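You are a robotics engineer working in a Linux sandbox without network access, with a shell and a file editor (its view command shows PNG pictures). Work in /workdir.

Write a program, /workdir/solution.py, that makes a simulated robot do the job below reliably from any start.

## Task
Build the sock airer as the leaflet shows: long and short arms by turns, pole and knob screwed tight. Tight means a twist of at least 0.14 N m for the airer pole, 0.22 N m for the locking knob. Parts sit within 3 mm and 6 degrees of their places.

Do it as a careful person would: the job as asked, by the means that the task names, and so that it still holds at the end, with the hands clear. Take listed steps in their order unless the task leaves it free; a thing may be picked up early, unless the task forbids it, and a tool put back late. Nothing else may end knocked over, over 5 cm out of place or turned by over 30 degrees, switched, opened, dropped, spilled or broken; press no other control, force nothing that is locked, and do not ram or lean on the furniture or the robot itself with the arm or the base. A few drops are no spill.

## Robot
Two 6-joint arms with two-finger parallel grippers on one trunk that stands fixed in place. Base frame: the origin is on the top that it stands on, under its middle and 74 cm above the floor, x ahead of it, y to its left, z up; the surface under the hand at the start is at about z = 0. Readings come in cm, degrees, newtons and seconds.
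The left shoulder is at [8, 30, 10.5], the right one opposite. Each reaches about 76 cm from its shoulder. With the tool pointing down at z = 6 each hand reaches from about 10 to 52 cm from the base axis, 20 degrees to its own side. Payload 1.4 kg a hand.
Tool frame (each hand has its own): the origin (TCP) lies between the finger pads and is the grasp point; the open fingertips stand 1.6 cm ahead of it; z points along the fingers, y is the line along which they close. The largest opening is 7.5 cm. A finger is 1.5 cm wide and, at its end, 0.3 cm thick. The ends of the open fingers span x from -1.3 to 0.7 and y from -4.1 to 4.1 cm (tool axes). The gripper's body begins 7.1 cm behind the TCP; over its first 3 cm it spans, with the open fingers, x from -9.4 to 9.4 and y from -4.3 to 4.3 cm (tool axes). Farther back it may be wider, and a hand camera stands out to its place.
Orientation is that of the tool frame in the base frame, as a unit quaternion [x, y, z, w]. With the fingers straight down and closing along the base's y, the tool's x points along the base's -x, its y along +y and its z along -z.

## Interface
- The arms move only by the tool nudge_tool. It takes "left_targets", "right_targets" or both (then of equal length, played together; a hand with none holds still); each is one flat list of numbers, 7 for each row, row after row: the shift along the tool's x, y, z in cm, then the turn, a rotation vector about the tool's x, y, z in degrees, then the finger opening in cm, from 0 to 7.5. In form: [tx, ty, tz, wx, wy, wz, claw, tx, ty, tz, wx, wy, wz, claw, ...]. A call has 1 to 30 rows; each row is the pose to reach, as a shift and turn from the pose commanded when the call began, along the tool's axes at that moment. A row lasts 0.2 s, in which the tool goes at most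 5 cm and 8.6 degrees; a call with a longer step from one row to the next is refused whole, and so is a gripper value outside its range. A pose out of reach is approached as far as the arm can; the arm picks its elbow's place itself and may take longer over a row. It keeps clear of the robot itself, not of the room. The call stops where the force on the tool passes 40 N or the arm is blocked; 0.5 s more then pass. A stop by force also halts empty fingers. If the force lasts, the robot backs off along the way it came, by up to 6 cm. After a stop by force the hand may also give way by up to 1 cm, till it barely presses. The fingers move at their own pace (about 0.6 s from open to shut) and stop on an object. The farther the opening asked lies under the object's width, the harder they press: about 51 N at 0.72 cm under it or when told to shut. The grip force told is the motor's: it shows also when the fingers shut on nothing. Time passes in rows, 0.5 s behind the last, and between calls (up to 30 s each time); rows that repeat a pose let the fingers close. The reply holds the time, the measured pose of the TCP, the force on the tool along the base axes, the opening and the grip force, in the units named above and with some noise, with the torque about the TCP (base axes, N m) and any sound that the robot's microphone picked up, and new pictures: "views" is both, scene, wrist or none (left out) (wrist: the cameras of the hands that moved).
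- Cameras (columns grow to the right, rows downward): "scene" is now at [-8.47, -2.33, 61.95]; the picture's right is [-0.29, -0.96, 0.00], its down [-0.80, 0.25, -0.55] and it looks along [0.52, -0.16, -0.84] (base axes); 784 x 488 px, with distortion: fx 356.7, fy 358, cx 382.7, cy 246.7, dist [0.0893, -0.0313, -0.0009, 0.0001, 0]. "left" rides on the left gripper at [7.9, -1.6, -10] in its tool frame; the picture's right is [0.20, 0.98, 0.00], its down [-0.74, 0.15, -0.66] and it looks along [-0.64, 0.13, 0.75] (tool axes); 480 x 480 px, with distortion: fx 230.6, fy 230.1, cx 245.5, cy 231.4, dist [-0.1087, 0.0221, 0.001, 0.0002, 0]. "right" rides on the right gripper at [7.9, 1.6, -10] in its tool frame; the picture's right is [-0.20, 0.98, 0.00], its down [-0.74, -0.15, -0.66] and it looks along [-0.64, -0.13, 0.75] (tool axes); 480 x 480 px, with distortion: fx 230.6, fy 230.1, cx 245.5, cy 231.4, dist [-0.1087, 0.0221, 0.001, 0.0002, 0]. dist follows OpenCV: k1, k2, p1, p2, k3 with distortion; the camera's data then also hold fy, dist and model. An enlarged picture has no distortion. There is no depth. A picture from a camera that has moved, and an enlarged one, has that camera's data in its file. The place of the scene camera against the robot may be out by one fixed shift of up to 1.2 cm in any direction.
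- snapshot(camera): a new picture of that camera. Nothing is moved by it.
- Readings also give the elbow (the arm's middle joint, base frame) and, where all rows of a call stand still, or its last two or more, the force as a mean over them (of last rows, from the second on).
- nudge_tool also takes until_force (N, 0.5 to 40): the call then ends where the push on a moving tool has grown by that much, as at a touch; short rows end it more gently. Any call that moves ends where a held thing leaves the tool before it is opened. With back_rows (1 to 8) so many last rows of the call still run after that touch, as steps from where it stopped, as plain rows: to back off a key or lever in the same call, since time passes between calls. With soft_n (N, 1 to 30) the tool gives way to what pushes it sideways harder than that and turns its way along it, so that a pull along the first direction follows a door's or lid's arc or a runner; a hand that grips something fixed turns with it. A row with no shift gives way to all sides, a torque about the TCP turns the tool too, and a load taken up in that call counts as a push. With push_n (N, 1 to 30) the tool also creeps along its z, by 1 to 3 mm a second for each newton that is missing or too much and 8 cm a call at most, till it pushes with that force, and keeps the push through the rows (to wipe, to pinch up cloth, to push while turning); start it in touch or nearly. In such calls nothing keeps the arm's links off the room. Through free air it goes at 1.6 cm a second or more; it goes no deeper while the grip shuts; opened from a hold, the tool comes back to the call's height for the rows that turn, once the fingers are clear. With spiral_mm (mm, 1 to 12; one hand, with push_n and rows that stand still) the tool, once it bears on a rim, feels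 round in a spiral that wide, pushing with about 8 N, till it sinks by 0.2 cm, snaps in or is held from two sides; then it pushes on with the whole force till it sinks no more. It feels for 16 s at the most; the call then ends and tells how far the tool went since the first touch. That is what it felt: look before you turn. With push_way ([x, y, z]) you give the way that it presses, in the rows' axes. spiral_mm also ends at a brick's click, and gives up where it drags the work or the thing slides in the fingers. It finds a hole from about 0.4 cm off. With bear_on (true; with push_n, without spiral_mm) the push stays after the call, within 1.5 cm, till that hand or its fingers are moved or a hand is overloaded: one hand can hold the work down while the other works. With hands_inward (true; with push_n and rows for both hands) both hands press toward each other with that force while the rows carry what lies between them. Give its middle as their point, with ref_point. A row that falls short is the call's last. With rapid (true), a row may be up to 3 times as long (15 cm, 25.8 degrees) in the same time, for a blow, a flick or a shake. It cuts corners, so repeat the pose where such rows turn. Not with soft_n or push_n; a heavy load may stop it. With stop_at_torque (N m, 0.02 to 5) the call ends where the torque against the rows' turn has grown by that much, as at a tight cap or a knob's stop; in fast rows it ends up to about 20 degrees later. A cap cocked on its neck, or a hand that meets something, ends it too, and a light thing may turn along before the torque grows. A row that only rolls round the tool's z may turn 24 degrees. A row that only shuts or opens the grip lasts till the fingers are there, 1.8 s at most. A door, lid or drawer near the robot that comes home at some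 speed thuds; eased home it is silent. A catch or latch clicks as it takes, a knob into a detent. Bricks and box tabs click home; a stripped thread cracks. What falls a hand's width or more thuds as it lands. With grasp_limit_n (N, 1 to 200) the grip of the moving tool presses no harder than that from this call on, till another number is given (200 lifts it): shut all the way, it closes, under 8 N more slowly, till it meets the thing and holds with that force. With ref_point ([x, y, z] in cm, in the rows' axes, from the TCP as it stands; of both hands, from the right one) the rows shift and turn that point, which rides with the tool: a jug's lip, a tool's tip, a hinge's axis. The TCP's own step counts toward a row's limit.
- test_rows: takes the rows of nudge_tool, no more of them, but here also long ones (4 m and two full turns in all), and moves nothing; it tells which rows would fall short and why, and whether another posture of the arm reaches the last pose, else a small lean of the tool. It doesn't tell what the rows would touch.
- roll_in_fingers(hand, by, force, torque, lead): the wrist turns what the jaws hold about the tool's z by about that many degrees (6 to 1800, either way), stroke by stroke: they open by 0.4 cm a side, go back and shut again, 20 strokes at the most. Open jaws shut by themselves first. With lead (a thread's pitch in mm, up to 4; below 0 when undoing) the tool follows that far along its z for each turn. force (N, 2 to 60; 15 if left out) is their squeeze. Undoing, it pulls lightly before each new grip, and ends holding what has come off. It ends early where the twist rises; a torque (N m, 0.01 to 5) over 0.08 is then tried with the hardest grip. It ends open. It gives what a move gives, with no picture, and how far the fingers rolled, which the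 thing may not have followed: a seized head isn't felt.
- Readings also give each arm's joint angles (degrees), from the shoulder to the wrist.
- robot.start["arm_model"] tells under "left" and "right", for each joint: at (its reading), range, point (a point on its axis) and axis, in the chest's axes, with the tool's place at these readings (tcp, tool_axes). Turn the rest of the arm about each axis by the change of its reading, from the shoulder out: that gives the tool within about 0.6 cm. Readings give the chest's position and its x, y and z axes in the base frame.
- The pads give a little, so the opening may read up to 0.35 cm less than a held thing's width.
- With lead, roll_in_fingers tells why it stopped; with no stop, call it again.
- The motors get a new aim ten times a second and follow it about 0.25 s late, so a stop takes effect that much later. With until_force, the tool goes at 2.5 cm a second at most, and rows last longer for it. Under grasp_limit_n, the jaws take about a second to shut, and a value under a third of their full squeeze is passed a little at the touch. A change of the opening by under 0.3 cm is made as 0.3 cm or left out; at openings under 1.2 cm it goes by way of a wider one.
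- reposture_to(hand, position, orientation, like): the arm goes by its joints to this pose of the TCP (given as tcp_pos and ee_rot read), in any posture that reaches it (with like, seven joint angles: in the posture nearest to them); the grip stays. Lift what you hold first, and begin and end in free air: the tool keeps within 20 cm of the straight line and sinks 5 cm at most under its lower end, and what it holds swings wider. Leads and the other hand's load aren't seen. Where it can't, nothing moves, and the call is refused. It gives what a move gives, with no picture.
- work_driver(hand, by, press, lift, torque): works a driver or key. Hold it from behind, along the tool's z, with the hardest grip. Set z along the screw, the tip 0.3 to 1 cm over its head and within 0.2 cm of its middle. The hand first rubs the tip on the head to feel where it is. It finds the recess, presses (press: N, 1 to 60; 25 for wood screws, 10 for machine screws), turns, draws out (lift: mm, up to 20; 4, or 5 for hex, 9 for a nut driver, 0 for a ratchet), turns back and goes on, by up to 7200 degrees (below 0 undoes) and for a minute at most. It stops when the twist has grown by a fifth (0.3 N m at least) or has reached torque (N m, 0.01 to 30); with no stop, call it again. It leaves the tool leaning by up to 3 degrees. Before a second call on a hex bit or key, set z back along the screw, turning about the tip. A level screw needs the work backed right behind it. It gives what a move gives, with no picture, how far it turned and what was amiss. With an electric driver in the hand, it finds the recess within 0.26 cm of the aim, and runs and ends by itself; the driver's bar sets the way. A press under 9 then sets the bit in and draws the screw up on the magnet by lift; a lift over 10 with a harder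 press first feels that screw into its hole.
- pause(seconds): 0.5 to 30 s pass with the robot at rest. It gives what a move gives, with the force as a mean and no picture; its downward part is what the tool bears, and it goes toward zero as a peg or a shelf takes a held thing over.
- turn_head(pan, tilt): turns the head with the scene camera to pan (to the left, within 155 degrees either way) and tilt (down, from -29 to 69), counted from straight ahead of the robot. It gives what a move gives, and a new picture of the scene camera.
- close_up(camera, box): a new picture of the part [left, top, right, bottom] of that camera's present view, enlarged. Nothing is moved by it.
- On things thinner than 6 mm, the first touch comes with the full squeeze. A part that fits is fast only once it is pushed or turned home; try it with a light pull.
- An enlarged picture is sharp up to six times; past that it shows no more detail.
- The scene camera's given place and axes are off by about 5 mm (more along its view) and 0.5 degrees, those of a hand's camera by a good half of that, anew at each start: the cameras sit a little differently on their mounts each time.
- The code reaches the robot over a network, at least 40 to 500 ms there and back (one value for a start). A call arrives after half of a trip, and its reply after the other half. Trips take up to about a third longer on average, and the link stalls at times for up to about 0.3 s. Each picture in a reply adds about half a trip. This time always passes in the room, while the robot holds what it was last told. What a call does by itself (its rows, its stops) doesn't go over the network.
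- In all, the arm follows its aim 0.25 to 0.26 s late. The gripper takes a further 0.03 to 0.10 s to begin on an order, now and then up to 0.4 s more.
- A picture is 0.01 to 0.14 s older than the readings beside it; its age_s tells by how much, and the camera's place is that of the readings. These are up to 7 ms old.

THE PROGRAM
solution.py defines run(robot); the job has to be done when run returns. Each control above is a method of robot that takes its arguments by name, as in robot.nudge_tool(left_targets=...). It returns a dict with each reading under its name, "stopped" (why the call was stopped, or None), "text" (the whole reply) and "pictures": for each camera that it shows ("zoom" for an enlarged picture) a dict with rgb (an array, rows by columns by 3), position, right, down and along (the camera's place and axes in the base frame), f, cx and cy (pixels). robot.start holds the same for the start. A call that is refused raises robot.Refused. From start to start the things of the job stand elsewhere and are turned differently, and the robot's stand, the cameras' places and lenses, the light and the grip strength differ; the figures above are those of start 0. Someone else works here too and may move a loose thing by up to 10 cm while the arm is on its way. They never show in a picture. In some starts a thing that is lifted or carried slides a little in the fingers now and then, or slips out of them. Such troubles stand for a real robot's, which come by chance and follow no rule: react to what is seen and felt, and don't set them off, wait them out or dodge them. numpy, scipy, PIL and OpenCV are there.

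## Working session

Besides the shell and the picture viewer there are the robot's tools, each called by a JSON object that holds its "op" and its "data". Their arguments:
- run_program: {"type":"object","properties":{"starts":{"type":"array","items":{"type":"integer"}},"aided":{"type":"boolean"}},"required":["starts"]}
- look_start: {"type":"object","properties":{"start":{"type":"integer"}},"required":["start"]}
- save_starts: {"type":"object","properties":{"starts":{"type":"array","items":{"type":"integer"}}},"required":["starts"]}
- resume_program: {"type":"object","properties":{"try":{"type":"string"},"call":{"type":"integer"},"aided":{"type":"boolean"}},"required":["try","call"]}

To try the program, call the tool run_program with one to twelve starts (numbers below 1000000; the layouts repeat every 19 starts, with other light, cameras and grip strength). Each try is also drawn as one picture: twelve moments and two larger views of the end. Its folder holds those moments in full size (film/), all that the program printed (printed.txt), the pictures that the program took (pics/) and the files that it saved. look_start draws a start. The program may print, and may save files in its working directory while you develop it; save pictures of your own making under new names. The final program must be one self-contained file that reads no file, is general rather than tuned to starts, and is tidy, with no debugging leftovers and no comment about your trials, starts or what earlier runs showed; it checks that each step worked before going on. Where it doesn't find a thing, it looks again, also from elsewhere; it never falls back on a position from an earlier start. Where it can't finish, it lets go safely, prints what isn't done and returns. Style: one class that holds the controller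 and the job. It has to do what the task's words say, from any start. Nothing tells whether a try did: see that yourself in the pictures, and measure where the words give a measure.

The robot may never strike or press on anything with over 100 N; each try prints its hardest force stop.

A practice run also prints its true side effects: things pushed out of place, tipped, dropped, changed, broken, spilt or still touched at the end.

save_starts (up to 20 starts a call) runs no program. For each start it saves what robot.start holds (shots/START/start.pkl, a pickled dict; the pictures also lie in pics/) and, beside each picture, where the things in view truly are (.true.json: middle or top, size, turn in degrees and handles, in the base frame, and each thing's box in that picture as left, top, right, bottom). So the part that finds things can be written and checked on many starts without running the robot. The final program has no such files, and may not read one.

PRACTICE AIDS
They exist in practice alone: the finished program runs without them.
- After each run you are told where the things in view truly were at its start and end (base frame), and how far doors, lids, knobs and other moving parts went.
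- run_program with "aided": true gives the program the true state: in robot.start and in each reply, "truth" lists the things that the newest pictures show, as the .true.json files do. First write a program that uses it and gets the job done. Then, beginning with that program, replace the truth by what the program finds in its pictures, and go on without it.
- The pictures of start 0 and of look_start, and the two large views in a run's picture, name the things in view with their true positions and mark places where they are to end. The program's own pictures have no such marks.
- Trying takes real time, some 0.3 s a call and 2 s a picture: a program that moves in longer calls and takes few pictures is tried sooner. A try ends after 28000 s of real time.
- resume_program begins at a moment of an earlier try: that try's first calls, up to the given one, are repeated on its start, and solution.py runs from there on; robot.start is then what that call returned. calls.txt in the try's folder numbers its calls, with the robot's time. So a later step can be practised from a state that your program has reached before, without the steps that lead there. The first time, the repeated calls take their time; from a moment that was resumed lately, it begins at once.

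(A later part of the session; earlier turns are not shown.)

```bash
cd /workdir/dev; cat p1_geometry.py
```

```text
"""Builds the sock airer: pole, hub, four long arms, four short arms, cover and knob.

The parts are found by fitting models of their edges to enlarged pictures. One Kalman filter
holds the poses of all parts and the errors of the arms and cameras, so every look also
calibrates the robot. Lengths are in cm; angles are in degrees unless they are rotation vectors.
"""
from contextlib import suppress
from copy import copy
from itertools import islice, product, takewhile
from types import SimpleNamespace

import cv2
import numpy as np
from numpy.linalg import inv, norm
from scipy.spatial import ConvexHull, cKDTree
from scipy.spatial.distance import cdist
from scipy.spatial.transform import Rotation

HANDS = ("left", "right")
OTHER = {"left": "right", "right": "left"}
JOINTS = [0, 1, 3, 4, 5, 6]
AHEAD = [0.0, 25.0, 73.0, 82.0, 90.0, 0.0]
UP = np.array([0.0, 0.0, 1.0])
OPEN = 7.5
CORE = 48

# The bench (x and y) within its walls, and spheres (x, y, z, radius) round the head's post.
BENCH = np.array([[0.0, -80.0], [70.0, 46.0]])
POST = np.vstack([[0, 0, 0, 6], np.linspace([0, 0, 4, 4], [-16, 0, 56, 4], 12), [-12, 0, 62, 9]])
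# How many of an arm's spheres, the last ones, stand for its links, and how many of those for its lower end.
LINKS, STUMP = 19, 12

# Heights on the parts, from each part's underside.
FOOT_BOSS, FOOT_TOP = 3.4, 4.56
POLE_SHOULDER, POLE_NECK, POLE_TOP = 13.0, 17.64, 18.84
HUB_SILL, HUB_TOP = 2.15, 3.14
COVER_FLANGE, COVER_TOP = 0.31, 1.22
KNOB_TOP = 3.1
# An arm's origin is the top of its root end; x runs along it.
ARM_BAR, ARM_TAB, ARM_WIDTH = 1.185, 3.08, 0.862
ARM_LENGTH = {"long": 14.185, "short": 10.75}
ARM_ROOT = 1.26
RACK_TOP = 4.2


def handling(point, depth, width, gape, tilts, base, seat, rim, clear, aside, tip=(0, 0, 0)):
    """The pads take a part round point, depth ahead of the TCP, opened to gape and at one of the tilts.
    It sits on its base at the height seat. Its tip meets the rim of its place this far over the seat,
    and is brought there at the height clear, the hand turned by aside from its line of reach."""
    return SimpleNamespace(**locals())


ARM = handling((4.8, 0, -0.6), 0.6, 0.88, 2.6, (30, 35), "hub", HUB_SILL + ARM_BAR, 2.885, 4.5, 32,
               tip=(0.39, 0, -ARM_TAB))
HANDLING = {
    "pole": handling((0, 0, 12.0), 0.0, 2.5, 6.5, (35,), "foot", FOOT_BOSS, 1.16, 3.5, 50),
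    "hub": handling((0, 0, 1.7), 0.7, 5.75, OPEN, (35, 30, 40), "pole", POLE_SHOULDER, 4.64, 7.0, -13),
    "long": ARM,
    "short": ARM,
    "cover": handling((0, 0, 1.38), 0.9, 3.0, 4.5, (35, 30, 40), "pole", 16.45, 1.19, 3.6, -13),
    "knob": handling((0, 0, 2.25), 0.9, 3.35, 6.0, (40, 36), "pole", 17.68, 1.16, 2.4, 40),
}
# Other ways to hold the round parts: height of the pads, depth, width, least and greatest tilt from above.
SPARE_HOLDS = {
    "pole": [(12.0, 0.9, 2.5, 50, 130), (5.0, 0.9, 2.5, 50, 130)],
    "hub": [(1.6, 0.7, 5.75, 0, 180)],
    "cover": [(1.38, 0.9, 3.0, 0, 40), (0.15, 1.0, 5.78, 140, 180)],
    "knob": [(2.25, 0.9, 3.35, 0, 130), (0.65, 1.1, 2.18, 140, 180)],
}
# Pitch in cm, and the twist in N m that counts as tight.
THREADS = {"pole": (0.125, 0.14), "knob": (0.1, 0.22)}
ARMS = [f"{kind} {k}" for kind in ("long", "short") for k in range(1, 5)]
ORDER = ["pole", "hub", *ARMS, "cover", "knob"]


# ---------------------------------------------------------------- poses

def unit(v):
    return v / norm(v, axis=-1, keepdims=True)


def rot(vector):
    return cv2.Rodrigues(np.asarray(vector, float))[0]


def pose(rotation=None, position=(0, 0, 0)):
    m = np.eye(4)
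    if rotation is not None:
        m[:3, :3] = rotation
    m[:3, 3] = position
    return m


def shift(x=0.0, y=0.0, z=0.0):
    return pose(None, (x, y, z))


def turn(axis, degrees):
    return pose(rot(np.eye(3)["xyz".index(axis)] * np.radians(degrees)))


def from_step(step):
    """Pose from a rotation vector and a shift."""
    return pose(rot(step[:3]), step[3:])


def to_step(m):
    return np.r_[Rotation.from_matrix(m[:3, :3]).as_rotvec(), m[:3, 3]]


def apply(m, points):
    return np.asarray(points, float) @ m[:3, :3].T + m[:3, 3]


def adjoint(m):
    r = m[:3, :3]
    return np.block([[r, 0 * r], [np.cross(m[:3, 3], r.T).T, r]])


def heading(m):
    return np.degrees(np.arctan2(m[1, 0], m[0, 0]))


def lean(m):
    return np.degrees(np.arccos(np.clip(m[2, 2], -1, 1)))


def wrap(angle, period=360.0):
    return (angle + period / 2) % period - period / 2


def upright(position, yaw=0.0):
    return shift(*position) @ turn("z", yaw)


def pointing(position, direction):
    """A frame whose z axis has this direction."""
    return pose(Rotation.align_vectors([direction], [UP])[0].as_matrix(), position)


def tool_pose(position, yaw, tilt):
    """Fingers down, swung forward by tilt toward the heading yaw, closing across it."""
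    return upright(position, yaw) @ turn("y", 180 - tilt)


def tool_yaw(m):
    return np.degrees(np.arctan2(-m[0, 1], m[1, 1]))


def arc(start, axis, degrees, rise=0.0):
    """Poses that take start round the z axis of the frame axis."""
    count = int(abs(degrees) // 6) + 1
    return [axis @ upright((0, 0, rise * t), degrees * t) @ inv(axis) @ start
            for t in np.arange(1, count + 1) / count]


def between(a, b, t):
    spin = to_step(inv(a) @ b)[:3]
    return pose(a[:3, :3] @ rot(spin * t), a[:3, 3] + t * (b[:3, 3] - a[:3, 3]))


# ---------------------------------------------------------------- models of the parts
# A shape has edge samples (point, tangent, normals of both faces) and convex solids (planes).

def hull(points):
    return np.unique(np.round(ConvexHull(points).equations, 6), axis=0)


def box(x, y, z):
    return hull([[a, b, c] for a in x for b in y for c in z])


def circle(count):
    a = np.arange(count) * 2 * np.pi / count
    return np.c_[np.cos(a), np.sin(a)]


def loft(outline, profile):
    """A solid made by scaling an outline along a profile of (scale, z)."""
    v = np.array([[[s * x, s * y, z] for x, y in outline] for s, z in profile])
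    after = np.roll(v, -1, 1)
    side = unit(np.cross(after[:-1] - v[:-1], v[1:] - v[:-1]))
    cap = np.zeros_like(v[:1]) + UP
    faces = np.concatenate([-cap, side, cap])
    lines = np.vstack([np.dstack([v, after, faces[:-1], faces[1:]]).reshape(-1, 12),
                       np.dstack([v[:-1], v[1:], side, np.roll(side, 1, 1)]).reshape(-1, 12)])
    counts = np.maximum(1, np.round(norm(lines[:, 3:6] - lines[:, :3], axis=1) / 0.14).astype(int))
    t = np.concatenate([(np.arange(n) + 0.5) / n for n in counts])[:, None]
    lines = np.repeat(lines, counts, 0)
    run = lines[:, 3:6] - lines[:, :3]
    edges = np.hstack([lines[:, :3] + t * run, unit(run), lines[:, 6:]])
    return edges, hull(v[:, ::1 + len(outline) // 24].reshape(-1, 3))


def lathe(*profile):
    return loft(circle(64), profile)


def rounded(radius, z, fillet):
    return [(radius - fillet * (1 - np.cos(a)), z - fillet * (1 - np.sin(a)))
            for a in np.radians([0, 25, 50, 75])]


def part_of(piece, low=-np.inf, high=np.inf):
    edges, solid = piece
    return edges[(edges[:, 2] > low + 1e-6) & (edges[:, 2] < high - 1e-6)], solid


def bore(radius, z):
    edges = part_of(lathe((radius, z - 0.1), (radius, z)), low=z - 0.01)[0]
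    edges[:, 6:9] *= -1
    return edges, None


def make_shape(pieces, colour, fillet=0.0, period=0):
    """period is the turn about z after which the part looks the same (0: round, 360: never).
    cloud holds points near the surface; sketch has CORE points inside and then the outermost ones."""
    edges = np.vstack([e for e, _ in pieces])
    solids = [s for _, s in pieces if s is not None]
    low, high = edges[:, :3].min(0), edges[:, :3].max(0)
    grid = np.stack(np.meshgrid(*map(np.linspace, low + 0.1, high - 0.1, (2 + (high - low) / 0.45).astype(int))), -1)
    rng = np.random.default_rng(0)
    grid = rng.permutation(grid.reshape(-1, 3))
    outermost = edges[np.unique((edges[:, :3] / (high - low) @ rng.normal(size=(3, 70))).argmax(0)), :3]
    depth = np.min([(grid @ planes[:, :3].T + planes[:, 3]).max(1) for planes in solids], 0)
    return SimpleNamespace(edges=edges, solids=solids, colour=colour, fillet=fillet, period=period,
                           cloud=grid[np.abs(depth + 0.15) < 0.3],
                           sketch=np.vstack([grid[depth <= np.percentile(depth[depth < 0], 70)][:CORE], outermost]),
                           middle=(low + high) / 2, radius=norm(edges[:, :3] - (low + high) / 2, axis=1).max())


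def prism(outline, width):
    """An outline in x and z, drawn out along y."""
    edges, planes = loft(outline, [(1, -width / 2), (1, width / 2)])
    stand = turn("x", 90)[:3, :3].T
    return (edges.reshape(-1, 4, 3) @ stand).reshape(-1, 12), np.c_[planes[:, :3] @ stand, planes[:, 3]]


def slab(x, z, width):
    return prism([(x[0], z[0]), (x[1], z[0]), (x[1], z[1]), (x[0], z[1])], width)


def hub_shape():
    half, radius, pocket = 0.497, 2.888, 2.083
    rim = np.sqrt(radius ** 2 - half ** 2)
    tooth = np.array([[half / np.tan(np.pi / 8), half], [rim, half], radius * circle(16)[1],
                      turn("z", 45)[:2, :2] @ [rim, -half]])
    sill = np.array([[pocket, -half], [rim, -half], [rim, half], [pocket, half]])
    pieces = [part_of(lathe((1.219, HUB_SILL), (1.219, HUB_TOP)), low=HUB_SILL), bore(0.629, HUB_TOP)]
    outline = []
    for k in range(8):
        spin = turn("z", 45 * k)[:2, :2].T
        outline += list(tooth[1:] @ spin)
        pieces.append(part_of(loft(tooth @ spin, [(1, HUB_SILL), (1, HUB_TOP)]), low=HUB_SILL))
        pieces.append((part_of(loft(sill @ spin, [(1, 2), (1, HUB_SILL)]), low=HUB_SILL - 0.01)[0], None))
    pieces.append(part_of(loft(outline, [(1, 0), (1, HUB_SILL)]), high=HUB_SILL))
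    return make_shape(pieces, "dark", fillet=0.016, period=45)


def arm_shape(length, colour):
    tab = [(0, 0), (0, 0.15 - ARM_TAB), (0.15, -ARM_TAB), (0.637, -ARM_TAB), (0.787, 0.15 - ARM_TAB)]
    lip = [(length, 0.68), (length - 0.475, 0.68), (length - 0.99, 0)]
    bar = [(0, 0), (0, -ARM_BAR), (length, -ARM_BAR), (length, 0)]
    edges = prism(tab + [(0.787, -ARM_BAR), bar[2]] + lip, ARM_WIDTH)[0]
    solids = [(edges[:0], prism(outline, ARM_WIDTH)[1]) for outline in (tab + [(0.787, 0)], bar, [bar[3]] + lip)]
    return make_shape([(edges, None), *solids], colour, fillet=0.036, period=360)


def make_shapes():
    lobes = circle(48) * (1 - 0.0325 * (1 - np.cos(np.arange(48) * np.pi / 3)))[:, None]
    return {
        "foot": make_shape([
            lathe((8.217, 0), (8.497, 0.28), *rounded(8.497, 1.325, 0.3), (1.59, 2.36)),
            lathe((1.59, 2.36), *rounded(1.59, FOOT_BOSS, 0.15)),
            lathe((0.392, FOOT_BOSS), (0.392, FOOT_TOP - 0.127), (0.265, FOOT_TOP))], "white"),
        "pole": make_shape([
            lathe((1.254, 0), *rounded(1.254, POLE_SHOULDER, 0.11)),
            lathe((0.6, POLE_SHOULDER), (0.6, POLE_NECK - 0.12), (0.48, POLE_NECK)),
            lathe((0.278, POLE_NECK), (0.278, POLE_TOP - 0.1), (0.18, POLE_TOP))], "white"),
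        "cover": make_shape([
            lathe((2.888, 0), (2.888, COVER_FLANGE)),
            lathe((1.494, COVER_FLANGE), (1.494, COVER_TOP)), bore(0.629, COVER_TOP)], "white", fillet=0.018),
        "knob": make_shape([
            lathe((1.088, 0), (1.088, 1.564)),
            loft(lobes, [(1.762, 1.564), *rounded(1.762, 2.815, 0.273), (0.8, 3.055), (0.1, KNOB_TOP)])],
            "blue", period=45),
        "hub": hub_shape(),
        "long": arm_shape(ARM_LENGTH["long"], "blue"),
        "short": arm_shape(ARM_LENGTH["short"], "white"),
        "rack": make_shape([slab((0.7, 10.4), (0, 1), 19.2), slab((2.3, 3.0), (1, 3.1), 17.2),
                            slab((8.8, 9.5), (1, 3.1), 17.2)], "wood", period=360),
        "board": make_shape([slab((-4, 4), (0, 0.8), 22)], "wood", period=360),
        "leaflet": make_shape([prism([(0, 0.3), (0.5, 0), (15.6, 26.2), (15.1, 26.5)], 42),
                               (np.zeros((0, 12)), slab((0.5, 19.3), (0, 0.3), 42)[1])], "paper", period=360),
    }


def gripper_solids(opening):
    """The fingers and the gripper's body in the tool frame, a little oversize."""
    finger = np.array([[0.9, -0.05, 1.8], [-1.0, -0.05, 1.8], [0.9, 0.35, 1.8], [-1.0, 0.35, 1.8],
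                       [0.5, 2.7, -4.6], [0.9, -0.05, -6.6], [0.9, 2.7, -6.6], [-6.5, -0.05, -6.6],
                       [-4.5, 2.7, -6.6]]) + [0, opening / 2, 0]
    return [hull(finger), hull(finger * [1, -1, 1]), box((-9, 0.9), (-5, 5), (-16, -5.9))]


def gripper_spheres(opening, camera):
    """Spheres round the fingers (the first 20), the gripper's body and its camera, in the tool frame."""
    finger = np.array([[0.4, 0.15, 1.3, 0.3], [-0.5, 0.15, 1.3, 0.3], [0.2, 0.3, 0.2, 0.5], [-1.0, 0.3, 0.1, 0.5],
                       [0, 0.6, -1.3, 0.8], [-1.7, 0.6, -1.4, 0.8], [-0.4, 1.0, -3.2, 1.2], [-2.7, 1.0, -3.4, 1.2],
                       [-0.7, 1.2, -5.2, 1.5], [-3.8, 1.2, -5.4, 1.5]]) + [0, opening / 2, 0, 0]
    body = [[x, y, -8.3, 2.0] for x in (-7.3, -4.3, -1.0) for y in (-3.2, 0, 3.2)]
    stalk = np.linspace([*camera + [0.3, 0, -0.5], 1.9], [1.0, 0, -12.5, 1.3], 4)
    return np.vstack([finger, finger * [1, -1, 1, 1], body, stalk, [-4.4, 0, -12.3, 3.2], [-4.4, 0, -16.6, 3.3]])


def placed(m, spheres):
    return np.c_[apply(m, spheres[:, :3]), spheres[:, 3]]


def clearance(some, others):
    """The gap from each of some spheres to the nearest of the others."""
    return (cdist(some[:, :3], others[:, :3]) - others[:, 3]).min(1) - some[:, 3]


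def make_holds(kind):
    """All ways to hold a part, each with the tool's pose on it. From a proper one it can be fitted."""
    how, holds = HANDLING[kind], []

    def add(pads, depth, width, gape, cost, proper=False):
        holds.append(SimpleNamespace(pose=pads @ shift(z=-depth), depth=depth, width=width, gape=gape,
                                     cost=cost, proper=proper))

    for rank, tilt in enumerate(how.tilts):
        for yaw in range(0, 360, 360 if kind in ARM_LENGTH else 45 if kind == "hub" else 15):
            add(tool_pose(how.point, yaw, tilt), how.depth, how.width, how.gape, rank / 10, proper=True)
    for height, depth, width, least, most in SPARE_HOLDS.get(kind, ()):
        for tilt, yaw in product({*range(least, most + 1, 10)}, range(0, 360, 15)):
            for sign in (1, -1) if tilt % 180 else (1,):
                add(tool_pose((0, 0, height), yaw, sign * tilt), depth, width, min(width + 1.7, OPEN),
                    0.2 * (sign < 0))
    if kind in ARM_LENGTH:
        stations = [x for x in (2.0, 4.4, 6.5, 8.2, 9.0, 12.0) if x < ARM_LENGTH[kind] - 1.7]
        for x, roll, yaw, tilt in product(stations, range(0, 360, 90), (0, 180), (-30, -15, 0, 15, 30, 42)):
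            width, thickness = (ARM_BAR, ARM_WIDTH) if roll % 180 else (ARM_WIDTH, ARM_BAR)
            add(shift(x, 0, -ARM_BAR / 2) @ turn("x", roll) @ tool_pose((0, 0, 0), yaw, tilt),
                1.72 - thickness / 2 + 0.5 * np.tan(np.radians(abs(tilt))), width, width + 1.8,
                abs(tilt) / 100 + abs(x - 6.5) / 30)
    return holds


def lowest(shape, m):
    return apply(m, shape.edges[::3, :3])[:, 2].min()


def laid(shape, lie):
    """The part in this attitude on the bench, its middle over the origin."""
    return shift(*-apply(lie, shape.middle)[:2], -lowest(shape, lie)) @ lie


def tumbles(kind):
    """The attitudes in which a fallen part comes to rest."""
    if kind in ARM_LENGTH:
        slope = np.degrees(1 / (ARM_LENGTH[kind] - 0.5))
        return [turn("x", 90), turn("x", -90), turn("y", (ARM_TAB - ARM_BAR) * slope),
                turn("y", -0.68 * slope) @ turn("x", 180)]
    return [turn("y", tilt) for tilt in
            {"pole": (0, 90), "hub": (0, 180, 90), "cover": (0, 180), "knob": (0, 180, 90, 69)}[kind]]


# ---------------------------------------------------------------- pictures

def camera_pose(picture):
    axes = np.c_[picture["right"], picture["down"], picture["along"]]
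    return pose(Rotation.from_matrix(axes).as_matrix(), picture["position"])


def project(picture, points):
    """Pixels of points given in the camera's frame."""
    depth = np.maximum(points[..., 2], 0.1)
    x, y = points[..., 0] / depth, points[..., 1] / depth
    if "dist" in picture:
        k1, k2, p1, p2, _ = picture["dist"]
        r2 = np.minimum(x * x + y * y, 3)
        gain = 1 + k1 * r2 + k2 * r2 * r2
        x, y = (x * gain + 2 * p1 * x * y + p2 * (r2 + 2 * x * x),
                y * gain + p1 * (r2 + 2 * y * y) + 2 * p2 * x * y)
    return np.stack([picture["f"] * x + picture["cx"], picture.get("fy", picture["f"]) * y + picture["cy"]], -1)


def hidden(planes, eye, points):
    """Which lines of sight pass through a convex solid."""
    rays = points - eye
    slope = rays @ planes[:, :3].T
    cross = -(planes[:, :3] @ eye + planes[:, 3]) / np.where(np.abs(slope) < 1e-9, 1e-9, slope)
    enter = np.where(slope <= -1e-9, cross, 0).max(1, initial=0)
    leave = np.where(slope > -1e-9, cross, 1).min(1, initial=1)
    return (leave - enter) * norm(rays, axis=1) > 0.12


def contour(shape, seen_from, picture, screens=()):
    """Points and tangents of the edges that show. seen_from: the part in the camera's frame;
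    screens: (solids, their frame in the camera's) of whatever may be in front."""
    eye = inv(seen_from)[:3, 3]
    e = shape.edges
    sight = eye - e[:, :3]
    front, back = (sight * e[:, 6:9]).sum(1) > 0, (sight * e[:, 9:]).sum(1) > 0
    sharp = (e[:, 6:9] * e[:, 9:]).sum(1) < 0.75
    keep = np.flatnonzero((front != back) | (sharp & front))
    local = apply(seen_from, e[keep, :3])
    pixels = project(picture, local)
    inside = (local[:, 2] > 1) & (pixels > 4).all(1) & (pixels < np.array(picture["rgb"].shape[1::-1]) - 5).all(1)
    keep, pixels = keep[inside], pixels[inside]
    for solids, frame in [(shape.solids, seen_from), *screens]:
        back_to = inv(frame)
        points = apply(back_to @ seen_from, e[keep, :3])
        for planes in solids:
            shown = ~hidden(planes, back_to[:3, 3], points)
            keep, pixels, points = keep[shown], pixels[shown], points[shown]
    keep = keep[np.unique(np.round(pixels / 3) @ [1, 4096], return_index=True)[1]]
    e, sight = e[keep], sight[keep]
    bisector = e[:, 6:9] + e[:, 9:]
    graze = unit(np.cross(e[:, 3:6], sight))
    graze *= np.sign((graze * bisector).sum(1, keepdims=True))
    outward = np.where((front != back)[keep, None], graze, unit(bisector))
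    inset = outward - 2 * bisector / np.maximum((bisector ** 2).sum(1, keepdims=True), 2)
    return e[:, :3] + shape.fillet * sharp[keep, None] * inset, e[:, 3:6]


def outline_pixels(points, tangents, seen_from, picture):
    """Pixels of edge points, their normals, and how they move along those with the part's pose."""
    local = apply(seen_from, points)
    pixels = project(picture, local)
    slopes = np.stack([project(picture, local + 1e-3 * a) - pixels for a in seen_from[:3, :3].T], 2) / 1e-3
    along = unit(np.einsum("nij,nj->ni", slopes, tangents) + 1e-9)
    normals = np.c_[-along[:, 1], along[:, 0]]
    pull = np.einsum("ni,nij->nj", normals, slopes)
    return pixels, normals, np.c_[np.cross(points, pull), pull]


def find_edges(image, pixels, normals, reach):
    """Offset to the likeliest edge along each normal, and whether there is one."""
    steps = np.arange(-reach - 3, reach + 4)
    aside = np.c_[-normals[:, 1], normals[:, 0]][:, None, None] * np.linspace(-3, 3, 5)[:, None]
    grid = pixels[:, None, None] + normals[:, None, None] * steps[:, None, None] + aside
    grid = grid.astype(np.float32).reshape(len(pixels), -1, 2)
    strip = cv2.remap(image, grid[..., 0], grid[..., 1], cv2.INTER_LINEAR, borderMode=cv2.BORDER_REPLICATE)
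    strip = strip.reshape(len(pixels), len(steps), 5, 3).mean(2)
    slope = norm(2 * (strip[:, 3:-1] - strip[:, 1:-3]) + strip[:, 4:] - strip[:, :-4], axis=2) / 8
    middle, steps = slope[:, 1:-1], steps[3:-3]
    peaks = (middle >= slope[:, :-2]) & (middle > slope[:, 2:]) & (middle > 2)
    merit = peaks * np.sqrt(middle) * np.exp(-0.5 * (steps / (0.6 * reach)) ** 2)
    best, rows = merit.argmax(1), np.arange(len(pixels))
    before, top, after = (slope[rows, best + k] for k in range(3))
    fine = np.clip(0.5 * (before - after) / np.minimum(before - 2 * top + after, -1e-6), -0.5, 0.5)
    return steps[best] + fine, merit[rows, best] > 0


def edge_distances(rgb):
    """For each of 12 directions, every pixel's distance to an edge that runs that way."""
    smooth = cv2.GaussianBlur(rgb, (0, 0), 1.2)
    dx, dy = cv2.Sobel(smooth, cv2.CV_16S, 1, 0), cv2.Sobel(smooth, cv2.CV_16S, 0, 1)
    edges = cv2.Canny(dx, dy, 14, 28, L2gradient=True) > 0
    channel = np.hypot(dx, dy).argmax(2)[..., None]
    angle = np.arctan2(np.take_along_axis(dy, channel, 2), np.take_along_axis(dx, channel, 2))[..., 0]
    return np.stack([cv2.distanceTransform(
        np.uint8(~(edges & (np.abs(np.sin(angle - k * np.pi / 12)) < 0.26))), cv2.DIST_L2, 3) for k in range(12)])


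def search_pose(points, tangents, seen_from, spread, picture, distances):
    """Annealed random search for the step (in the part's frame, within the covariance spread)
    that lays the edges onto the picture's. Gives that step and its merit."""
    rng = np.random.default_rng(0)
    chosen = rng.permutation(len(points))[:150]
    points = points[chosen]
    normals = outline_pixels(points, tangents[chosen], seen_from, picture)[1]
    direction = np.round(np.arctan2(normals[:, 1], normals[:, 0]) / (np.pi / 12)).astype(int) % 12
    root = np.linalg.cholesky(spread + 1e-9 * np.eye(6))
    size = np.array(distances.shape[:0:-1])

    def pixels(trials):
        steps = trials @ root.T
        moved = points @ Rotation.from_rotvec(steps[:, :3]).as_matrix().transpose(0, 2, 1) + steps[:, None, 3:]
        return project(picture, apply(seen_from, moved))

    sway = (pixels(0.01 * np.eye(6)) - pixels(np.zeros((1, 6)))).reshape(6, -1) / 0.01
    sway = sway @ sway.T / len(points)
    blur = max(np.sqrt(np.trace(sway)) / 5, 2)
    trials = 1.3 * rng.normal(size=(1500, 6))
    while True:
        at = np.round(pixels(trials)).astype(int)
        clipped = np.clip(at, 0, size - 1)
        gap = distances[direction, clipped[..., 1], clipped[..., 0]]
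        merit = ((at == clipped).all(2) / (1 + (gap / blur) ** 2)).mean(1) - 0.003 * (trials ** 2).sum(1)
        best = trials[np.argsort(-merit)[:60]]
        if blur < 1.6:
            return root @ best[0], merit.max()
        blur *= 0.84
        jitter = np.linalg.cholesky(inv(6 * np.eye(6) + sway / (0.6 * blur) ** 2))
        trials = np.vstack([best, np.repeat(best, 12, 0) + rng.normal(size=(720, 6)) @ jitter.T])


def colour_maps(rgb):
    """How much each pixel looks like wood and like each colour of the things."""
    def ramp(values, low, high):
        return np.clip((values - low) / (high - low), 0, 1)

    smooth = cv2.GaussianBlur(rgb.astype(np.float32), (0, 0), 0.6)
    warmth = (smooth[..., 0] - smooth[..., 2]) / (smooth[..., 0] + smooth[..., 2] + 10)
    brown, light = warmth >= min(0.25, np.percentile(warmth, 90)), smooth.mean(2)
    warmth += 0.4 - np.median(warmth[brown])
    wood, blue = ramp(warmth, 0.18, 0.28), ramp(-warmth, 0.05, 0.2)
    grey, pale = 1 - wood - blue, ramp(light / np.median(light[brown]), 0.8, 1.05)
    return {"wood": wood, "blue": blue, "white": grey * pale, "dark": grey * (1 - pale),
            "paper": grey * ramp(light / np.percentile(light, 98.5), 0.72, 0.85)}


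def sample(image, pixels):
    at = np.round(pixels).astype(int)
    clipped = np.clip(at, 0, np.array(image.shape[::-1]) - 1)
    return image[clipped[..., 1], clipped[..., 0]] * (at == clipped).all(-1)


def likeness(picture, inside, around, sketches):
    """For sketches in the camera's frame: the mean of one map over each and of another round it."""
    pixels = project(picture, sketches)
    ways = circle(12)
    corners = np.take_along_axis(pixels, (pixels @ ways.T).argmax(1)[..., None], 1)
    corners += ways * (1.5 + picture["f"] * 0.4 / sketches[:, :1, 2:])
    sides = np.roll(corners, 1, 1) - corners
    ring = np.mean([sample(around, corners + t * sides) for t in (0.1, 0.3, 0.5, 0.7, 0.9)], 0)
    return sample(inside, pixels[:, :CORE]).mean(1) + np.average(ring, 1, norm(sides, axis=2))


def kind_of(name):
    return name.split()[0]


def sigmas(tilt, yaw, across, height):
    """Standard deviations of a pose, as a step."""
    return np.r_[np.radians([tilt, tilt, yaw]), across, across, height]


class Setback(Exception):
    """A step did not work out."""
```

```bash
cd /workdir/dev; cat p2_core.py
```

```text
class SockAirer:
    """The robot's controller and the job."""

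    SLACK = sigmas(0.2, 0.2, 0.07, 0.07)

    def __init__(self, robot):
        self.robot = robot
        self.now = robot.start
        self.lenses = dict(robot.start["pictures"])
        self.shapes = make_shapes()
        self.holds = {kind: make_holds(kind) for kind in HANDLING}
        self.parts = {}
        self.seats = {}
        self.done = set()
        self.ghosts = []
        self.slots = {}
        self.x = np.zeros(0)
        self.cov = np.zeros((0, 0))
        self.arms = {}
        for hand in HANDS:
            self.add_arm(hand)
        self.add_state("scene", sigmas(0.5, 0.5, 0.8, 1.0))

    # ------------------------------------------------------------ the arms' geometry

    def add_arm(self, hand):
        """Sets up an arm and its errors. These may be large, but nearly cancel at the fingertips straight ahead."""
        model, chest = self.now["arm_model"][hand], np.array(self.now["chest position"])
        arm = self.arms[hand] = SimpleNamespace(
            zero=np.array(model["at"])[JOINTS], limits=np.array(model["range"])[JOINTS],
            points=np.array(model["point"])[JOINTS] + chest, axes=unit(np.array(model["axis"])[JOINTS]),
            tool=pose(Rotation.from_matrix(np.transpose(model["tool_axes"])).as_matrix(), model["tcp"] + chest),
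            angles=np.array(AHEAD), read=self.read_pose(hand), grip=OPEN, hold=None, barred=[])
        arm.limits[2, 0] = 20
        arm.unfolded = self.unfold(hand, arm.tool)
        arm.senses = np.sign(wrap(self.unfold(hand, self.forward(hand, arm.zero + 5)[0]) - arm.unfolded))
        arm.mount = inv(arm.read) @ camera_pose(self.lenses[hand])
        self.add_state(hand + " base", sigmas(0.8, 0.5, 4, 4))
        self.add_state(hand + " joints", np.radians([0.7, 0.7, 1, 3.5, 3, 3]))
        self.add_state(hand + " gains", np.full(6, 0.007))
        self.add_state(hand + " slack", self.SLACK)
        self.add_state(hand + " mount", sigmas(0.3, 0.3, 0.15, 0.25))
        tips = adjoint(inv(self.forward(hand, arm.angles)[0]))[3:] @ self.frame(hand)[1]
        self.cov = self.solve(self.x, tips, np.eye(3) / 0.55 ** 2, np.zeros(3))
        arm.angles = np.array(self.now[hand + "_joint angles"])[JOINTS]

    def read_pose(self, hand):
        return pose(Rotation.from_quat(self.now[hand + "_ee_rot"]).as_matrix(), self.now[hand + "_tcp_pos"])

    def forward(self, hand, angles):
        """The tool's pose at these joint angles, and the joints' points and axes."""
        arm, chain, points, axes = self.arms[hand], np.eye(4), [], []
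        for point, axis, angle in zip(arm.points, arm.axes, np.radians(angles - arm.zero)):
            points.append(apply(chain, point))
            axes.append(chain[:3, :3] @ axis)
            spin = rot(axis * angle)
            chain = chain @ pose(spin, point - spin @ point)
        return chain @ arm.tool, np.array(points), np.array(axes)

    def joint_errors(self, hand, angles):
        return (np.degrees(self.state(hand + " joints"))
                + self.state(hand + " gains") * (angles - self.arms[hand].zero))

    def unfold(self, hand, tools):
        """The joints' angles for tool poses, each but for a constant; NaN where a pose is out of reach.
        Points in the plane of the arm are complex numbers."""
        arm = self.arms[hand]
        base, shoulder, elbow, knuckle = arm.points[:4]
        yaw, roll = apply(inv(arm.tool), arm.points[4:])

        def wrist_of(tool):
            place = tool[..., :3, :] @ [*roll[:2], yaw[2], 1] - base
            outward = unit(place * [1, 1, 0])
            across = np.cross(UP, outward)
            pivot = np.cross(across, tool[..., :3, 2])
            plane = outward + 1j * UP
            return plane, across, pivot, (place * plane).sum(-1), (unit(pivot) * plane).sum(-1)

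        plane, _, _, place, facing = wrist_of(arm.tool)
        shoulder, elbow, knuckle = (np.array([shoulder, elbow, knuckle]) - base) @ plane
        upper, fore, last = abs(elbow - shoulder), abs(knuckle - elbow), (place - knuckle) / facing
        plane, across, pivot, place, facing = wrist_of(tools)
        span = place - last * facing - shoulder
        cosine = (abs(span) ** 2 - upper ** 2 - fore ** 2) / (2 * upper * fore)
        bend = np.arccos(np.where(abs(cosine) < 1, cosine, np.nan))
        rise = np.angle(span) + np.arctan2(fore * np.sin(bend), upper + fore * np.cos(bend))
        x, y, z = np.moveaxis(tools[..., :3, :3], -1, 0)
        return np.degrees(np.stack([
            np.arctan2(plane[..., 1].real, plane[..., 0].real), -rise, bend, rise - bend - np.angle(facing),
            np.arctan2(norm(pivot, axis=-1), (across * z).sum(-1)),
            -np.arctan2((pivot * y).sum(-1), (pivot * x).sum(-1))], -1))

    def inverse(self, hand, goals):
        """Joint readings that truly put the tool at poses, and the degrees left to the nearest limit."""
        arm = self.arms[hand]
        goals = inv(self.base_error(hand)) @ goals @ inv(from_step(self.state(hand + " slack")))
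        middle = arm.limits.mean(1)
        angles = middle + wrap((self.unfold(hand, goals) - arm.unfolded) * arm.senses + arm.zero - middle)
        angles -= self.joint_errors(hand, angles) / (1 + self.state(hand + " gains"))
        room = np.minimum(angles - arm.limits[:, 0], arm.limits[:, 1] - angles).min(-1)
        return np.nan_to_num(angles), np.nan_to_num(room, nan=-90.0)

    def base_error(self, hand):
        base = shift(*self.arms[hand].points[0])
        return base @ from_step(self.state(hand + " base")) @ inv(base)

    def bearing(self, hand, position):
        offset = np.asarray(position)[:2] - self.arms[hand].points[0, :2]
        return np.degrees(np.arctan2(offset[1], offset[0]))

    # ------------------------------------------------------------ the filter

    def add_state(self, name, sigma):
        """Starts a block of six unknowns afresh."""
        if name not in self.slots:
            self.slots[name] = slice(len(self.x), len(self.x) + 6)
            self.x, self.cov = np.pad(self.x, (0, 6)), np.pad(self.cov, (0, 6))
        at = self.slots[name]
        self.x[at] = self.cov[at] = self.cov[:, at] = 0
        self.loosen(name, sigma)

    def loosen(self, name, sigma, axes=np.eye(4)):
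        """Adds doubt to a block; for a part it may be given in other axes that ride on it."""
        at, root = self.slots[name], adjoint(axes) * sigma
        if name in self.parts and not self.parts[name].shape.period:
            root[2] = 0
        self.cov[at, at] += root @ root.T

    def belief(self):
        return self.x.copy(), self.cov.copy(), dict(self.slots), {n: copy(p) for n, p in self.parts.items()}

    def believe(self, belief):
        self.x, self.cov, self.slots, self.parts = belief

    def state(self, name):
        return self.x[self.slots[name]]

    def put(self, name, parent, relative, sigma=np.zeros(6)):
        """Notes a part as standing free (parent None), in a hand or on another part."""
        self.parts[name] = SimpleNamespace(shape=self.shapes[kind_of(name)], parent=parent, pose=relative)
        self.add_state(name, sigma)

    def frame(self, name):
        """True pose of a hand, camera or part, and its twist for each unknown."""
        twists = np.zeros((6, len(self.x)))
        if name is None:
            return np.eye(4), twists
        if name in HANDS:
            arm, base = self.arms[name], self.base_error(name)
            tool, points, axes = self.forward(name, arm.angles + self.joint_errors(name, arm.angles))
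            joints = adjoint(base) @ np.vstack([axes.T, np.cross(points, axes).T])
            twists[:, self.slots[name + " base"]] = adjoint(base @ shift(*arm.points[0]))
            twists[:, self.slots[name + " joints"]] = joints
            twists[:, self.slots[name + " gains"]] = joints * np.radians(arm.angles - arm.zero)
            before, own = base @ tool @ inv(self.forward(name, arm.angles)[0]) @ arm.read, name + " slack"
        elif name == "scene camera":
            before, own = camera_pose(self.lenses["scene"]), "scene"
        elif name.endswith(" camera"):
            hand = name.split()[0]
            before, twists = self.frame(hand)
            before, own = before @ self.arms[hand].mount, hand + " mount"
        else:
            before, twists = self.frame(self.parts[name].parent)
            before, own = before @ self.parts[name].pose, name
        result = before @ from_step(self.state(own))
        twists[:, self.slots[own]] = adjoint(result)
        return result, twists

    def where(self, name):
        return self.frame(name)[0]

    def relation(self, name, viewer):
        """A frame as seen from another, and its step (in its own axes) for each unknown."""
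        (part, part_twists), (eye, eye_twists) = self.frame(name), self.frame(viewer)
        return inv(eye) @ part, adjoint(inv(part)) @ (part_twists - eye_twists)

    def solve(self, prior, slopes, weight, pull):
        """Kalman step for the evidence exp(pull.s - s.weight.s / 2) on the steps s = slopes (x - self.x)."""
        gain = self.cov @ slopes.T @ inv(np.eye(len(pull)) + weight @ slopes @ self.cov @ slopes.T)
        self.x = prior + gain @ (pull + weight @ slopes @ (self.x - prior))
        cov = self.cov - gain @ weight @ slopes @ self.cov
        return (cov + cov.T) / 2

    def screens(self, camera, name):
        """What may hide the part from the camera."""
        back = inv(self.where(camera + " camera"))
        found = [(gripper_solids(self.now[h + "_opening"]), back @ self.where(h)) for h in HANDS]
        shape = self.parts[name].shape
        target = apply(back @ self.where(name), shape.middle)
        for other, part in self.parts.items():
            frame = back @ self.where(other)
            middle = apply(frame, part.shape.middle)
            nearest = target * np.clip(middle @ target / (target @ target), 0, 1)
            if other != name and norm(middle - nearest) < part.shape.radius + shape.radius:
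                found.append((part.shape.solids, frame))
        return found

    def edges_of(self, name, camera, picture):
        seen_from = self.relation(name, camera + " camera")[0]
        return contour(self.parts[name].shape, seen_from, picture, self.screens(camera, name))

    def lock_on(self, camera, picture, names, prior):
        """Coarse search, part by part, for a start of the fine fit."""
        cov, distances = self.cov, None
        for name in names:
            shape = self.parts[name].shape
            seen_from, slopes = self.relation(name, camera + " camera")
            spread = slopes @ self.cov @ slopes.T
            points, tangents = self.edges_of(name, camera, picture)
            if len(points) < 25:
                continue
            sway = outline_pixels(points, tangents, seen_from, picture)[2]
            if np.percentile(((sway @ spread) * sway).sum(1), 80) < 1.5 ** 2:
                continue
            if distances is None:
                distances = edge_distances(picture["rgb"])
            step, merit = search_pose(points, tangents, seen_from, spread, picture, distances)
            if shape.period == 45 and spread[2, 2] > np.radians(8) ** 2:
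                screens = self.screens(camera, name)
                narrow = np.diag([1, 1, np.radians(5) / np.sqrt(spread[2, 2]), 1, 1, 1])
                for yaw in (-18, -9, 0, 9, 18):
                    start = seen_from @ turn("z", yaw)
                    back = adjoint(turn("z", -yaw)) @ narrow
                    other, better = search_pose(*contour(shape, start, picture, screens), start,
                                                back @ spread @ back.T, picture, distances)
                    if better > merit:
                        step, merit = to_step(turn("z", yaw) @ from_step(other)), better
            weight = sway.T @ sway * 3 / len(sway)
            self.cov = self.solve(self.x, slopes, weight, weight @ step)
        self.cov = cov

    def fit(self, camera, picture, names, need=0.4):
        """Fits the parts to a picture. The first must match well enough, or nothing is changed.
        Gives the share of each part's edges that was found."""
        prior, image = self.x.copy(), picture["rgb"].astype(np.float32)
        self.lock_on(camera, picture, names, prior)
        shares, cov, edges = dict.fromkeys(names, 0.0), self.cov, {}
        for lap, reach in enumerate((7, 5, 4, 4, 3, 3)):
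            if lap in (0, 3):
                edges = {n: self.edges_of(n, camera, picture) for n in names
                         if lap == 0 or shares[n] > 0.6 * need}
                edges = {n: e for n, e in edges.items() if len(e[0]) >= 25}
            if names[0] not in edges:
                break
            slopes, weight, pull = [], np.zeros((6 * len(edges),) * 2), []
            for k, (name, (points, tangents)) in enumerate(edges.items()):
                seen_from, slope = self.relation(name, camera + " camera")
                pixels, normals, sway = outline_pixels(points, tangents, seen_from, picture)
                offsets, found = find_edges(image, pixels, normals, reach)
                blur = 0.4 ** 2 + (0.008 * norm(sway[:, 3:], axis=1)) ** 2
                trust = found / (1 + offsets ** 2 / (blur + (reach / 5) ** 2)) / blur * min(0.25, 40 / len(points))
                shares[name] = np.mean(found & (np.abs(offsets) < 0.6 + np.sqrt(blur)))
                weight[6 * k:6 * k + 6, 6 * k:6 * k + 6] = sway.T @ (trust[:, None] * sway)
                pull.append(sway.T @ (trust * offsets))
                slopes.append(slope)
            cov = self.solve(prior, np.vstack(slopes), weight, np.concatenate(pull))
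        change = self.x - prior
        surprise = np.sqrt(change @ np.linalg.solve(self.cov + 1e-12 * np.eye(len(change)), change))
        self.note(camera, picture, shares, surprise)
        if names[0] not in edges or shares[names[0]] < need or surprise > 7 + len(edges):
            self.x = prior
            return {}
        self.cov = cov
        for name, part in self.parts.items():
            part.pose = part.pose @ from_step(self.state(name))
            self.x[self.slots[name]] = 0
        return {n: s for n, s in shares.items() if s >= need}

    def note(self, *what):
        pass

    def enlarge(self, camera, points, margin):
        """An enlarged picture round these points, or None where they are out of view."""
        lens = self.lenses[camera]
        local = apply(inv(self.where(camera + " camera")), np.atleast_2d(points))
        pixels = project(lens, local)
        size = np.array(lens["rgb"].shape[1::-1])
        pad = lens["f"] * margin / np.maximum(local[:, 2:], 3)
        low, high = np.maximum((pixels - pad).min(0), 0), np.minimum((pixels + pad).max(0), size)
        if (high - low).min() < 12:
            return None
        half = np.maximum(high - low, size / 6) / 2
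        middle = np.clip((low + high) / 2, half, size - half)
        window = [int(round(v)) for v in np.r_[middle - half, middle + half]]
        picture = self.robot.close_up(camera=camera, box=window)["pictures"]["zoom"]
        if camera in HANDS:
            self.arms[camera].read = camera_pose(picture) @ inv(self.arms[camera].mount)
        return picture

    def look(self, camera, names, points=None, margin=1.0, need=0.4):
        """Fits the parts to an enlarged picture of the points, or else of the whole first part."""
        if points is None:
            points = apply(self.where(names[0]), self.parts[names[0]].shape.edges[::20, :3])
        picture = self.enlarge(camera, points, margin)
        return {} if picture is None else self.fit(camera, picture, names, need)

    # ------------------------------------------------------------ moving

    def take_readings(self, reply):
        self.now = reply
        for hand, arm in self.arms.items():
            angles = np.array(reply[hand + "_joint angles"])[JOINTS]
            travel = norm(angles - arm.angles)
            arm.angles, arm.read = angles, self.read_pose(hand)
            if travel > 0.15:
                keep, at = np.exp(-0.01 - travel / 50), self.slots[hand + " slack"]
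                self.x[at] *= keep
                self.cov[at] *= keep
                self.cov[:, at] *= keep
                self.loosen(hand + " slack", self.SLACK * np.sqrt(1 - keep ** 2))

    def play(self, hand, postures, grip=None, **options):
        """Takes the arm through these joint readings, a row each. Tells whether a rise of the torque ended it."""
        arm = self.arms[hand]
        arm.grip = arm.grip if grip is None else grip
        start, reads = arm.read, [self.forward(hand, angles)[0] for angles in postures]
        for first in range(0, len(reads), 30):
            steps = [to_step(inv(start) @ read) for read in reads[first:first + 30]]
            targets = [round(float(v), 4) for step in steps for v in (*step[3:], *np.degrees(step[:3]), arm.grip)]
            start = reads[first + len(steps) - 1]
            self.take_readings(self.robot.nudge_tool(**{hand + "_targets": targets}, **options))
            if self.now["stopped"]:
                if "torque" in self.now["stopped"] and "stop_at_torque" in options:
                    return True
                raise Setback(f"the {hand} arm was {self.now['stopped']}")
            if "out of reach" in self.now["text"] and norm((arm.read - start)[:3, 3]) > 1:
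                arm.barred.append(postures[-1])
                raise Setback(f"the {hand} arm fell short")
        return False

    @staticmethod
    def pace(poses, speed, spin):
        """Places along a path (in counts of its legs) that lie a row apart, with a soft start and end."""
        steps = [to_step(inv(a) @ b) for a, b in zip(poses, poses[1:])]
        marks = np.cumsum([0] + [max(norm(s[3:]) / speed, np.degrees(norm(s[:3])) / spin, 1e-6) for s in steps])
        count = int(np.ceil(marks[-1] + (1.4 if marks[-1] > 0.6 else 0)))
        strides = np.minimum(1, 0.4 * np.minimum(np.arange(1, count + 1), np.arange(count, 0, -1)))
        return np.interp(np.cumsum(strides) / strides.sum() * marks[-1], marks, np.arange(len(poses)))

    def move(self, hand, *goals, speed=2.0, spin=7.5, **options):
        """Takes the tool straight through true poses; speed and spin are for a row."""
        poses, rows = [self.where(hand), *goals], []
        for place in self.pace(poses, speed, spin):
            leg = min(int(place), len(goals) - 1)
            rows.append(between(poses[leg], poses[leg + 1], place - leg))
        postures, room = self.inverse(hand, np.array(rows))
        if room.min() < -2:
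            raise Setback(f"the {hand} hand can't reach that far")
        return self.play(hand, postures, **options)

    def held(self, hand):
        return next((name for name, part in self.parts.items() if part.parent == hand), None)

    def gripper(self, hand, opening):
        return gripper_spheres(opening, self.arms[hand].mount[:3, 3])

    def body(self, hand, angles, opening, ignore=()):
        """Spheres round the gripper and what it holds, and then round the arm down to its base."""
        tool, points, _ = self.forward(hand, angles + self.joint_errors(hand, angles))
        near = self.gripper(hand, opening)
        if self.held(hand) not in (None, *ignore):
            part = self.parts[self.held(hand)]
            near = np.vstack([near, np.c_[apply(part.pose, part.shape.cloud[:60]), np.full(60, 0.3)]])
        return placed(self.base_error(hand), np.vstack([
            placed(tool, near), [*points[4], 3.2], np.linspace([*points[3], 4.2], [*points[2], 4.6], 6),
            np.linspace([*points[2], 4.6], [*points[1], 4.6], 8), [*points[0], 5.5],
            [[points[0, 0], points[0, 1] + y, 0, 6] for y in (-6, 0, 6)]]))

    def gauge(self, hand, ignore=()):
        """A function of a posture: the gaps from its spheres to all things, and to the bench."""
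        clouds = [apply(self.where(name), part.shape.cloud) for name, part in self.parts.items()
                  if name not in ignore and part.parent not in HANDS]
        things = cKDTree(np.vstack([[0, 0, 0], *clouds]), balanced_tree=False)
        other = OTHER[hand]
        robot = POST if other in ignore else np.vstack([
            POST, self.body(other, self.arms[other].angles, self.now[other + "_opening"], ignore)])

        def gaps(angles, opening):
            spheres = self.body(hand, angles, opening, ignore)
            at, radii = spheres[:, :3], spheres[:, 3]
            near = np.min([things.query(at, distance_upper_bound=7.5)[0] - radii,
                           (BENCH[1] - at[:, :2]).min(1) - radii, clearance(spheres, robot) - 1.8], 0)
            near[:-LINKS] = np.minimum(near[:-LINKS], clearance(spheres[:-LINKS], spheres[-STUMP:]))
            return np.array([near, at[:, 2] - radii])
        return gaps

    def route(self, hand, end, opening):
        """Joint readings along a short, clear way to end. Only near its ends does the hand come close to things."""
        start, gaps, limits = self.arms[hand].angles, self.gauge(hand), self.arms[hand].limits
        ends = np.array([gaps(start, opening), gaps(end, opening)]) - 0.25
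        growth = np.r_[np.full(ends.shape[-1] - LINKS, 0.05), np.zeros(LINKS)]
        rng = np.random.default_rng(len(self.arms[hand].barred))

        def free(angles):
            need = ends + norm([start, end] - angles, axis=1)[:, None, None] * growth
            return (gaps(angles, opening) >= np.minimum(need.min(0), margin)).all()

        def advance(tree, target):
            way = min(tree, key=lambda way: norm(way[-1] - target))
            line = np.linspace(way[-1], target, int(norm(target - way[-1]) / 2.5) + 2)[1:]
            tree.append(way + list(takewhile(free, line)))
            return tree[-1]

        for margin, lap in product((2.8, 1.2), range(500)):
            if lap == 0:
                trees = [[start]], [[end]]
            stray = rng.normal(size=6) * [15, 16, 20, 25, 15, 20] + [0, -8, -14, 0, 0, 0]
            target = np.clip(start + rng.uniform() * (end - start) + (lap / 100) ** 0.4 * stray, *(limits + [4, -4]).T)
            way = advance(trees[lap % 2], target)
            rest = advance(trees[1 - lap % 2], way[-1])
            if norm(rest[-1] - way[-1]) < 1e-6:
                break
        else:
            raise Setback(f"there is no clear way for the {hand} hand")
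        path = np.array(way + rest[-2::-1])[::-1 if lap % 2 else 1]
        for _ in range(160 if lap else 0):
            first, last = np.sort(rng.integers(len(path), size=2))
            piece = path[first:last + 1]
            tauter = piece + (np.linspace(piece[0], piece[-1], len(piece)) - piece) * (rng.uniform(size=6) < 0.7)
            if all(map(free, rng.permutation(tauter[1:-1]))):
                piece[:] = tauter
        return path

    def travel(self, hand, goal, grip=None):
        """Takes the tool to a true pose round whatever is in the way."""
        end, room = self.inverse(hand, goal)
        if room < 0:
            raise Setback(f"the {hand} hand can't reach that far")
        if grip is not None and abs(grip - self.arms[hand].grip) > 0.3:
            self.set_grip(hand, grip)
        path = self.route(hand, end, self.now[hand + "_opening"])
        places = self.pace([self.forward(hand, angles)[0] for angles in path], 3.2, 7.0)
        self.play(hand, np.transpose([np.interp(places, np.arange(len(path)), joint) for joint in path.T]))

    def set_grip(self, hand, opening, force=None):
        self.arms[hand].grip = opening
        options = {} if force is None else {"grasp_limit_n": force}
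        self.take_readings(self.robot.nudge_tool(**{hand + "_targets": [0, 0, 0, 0, 0, 0, opening]}, **options))
        return self.now[hand + "_opening"]
```

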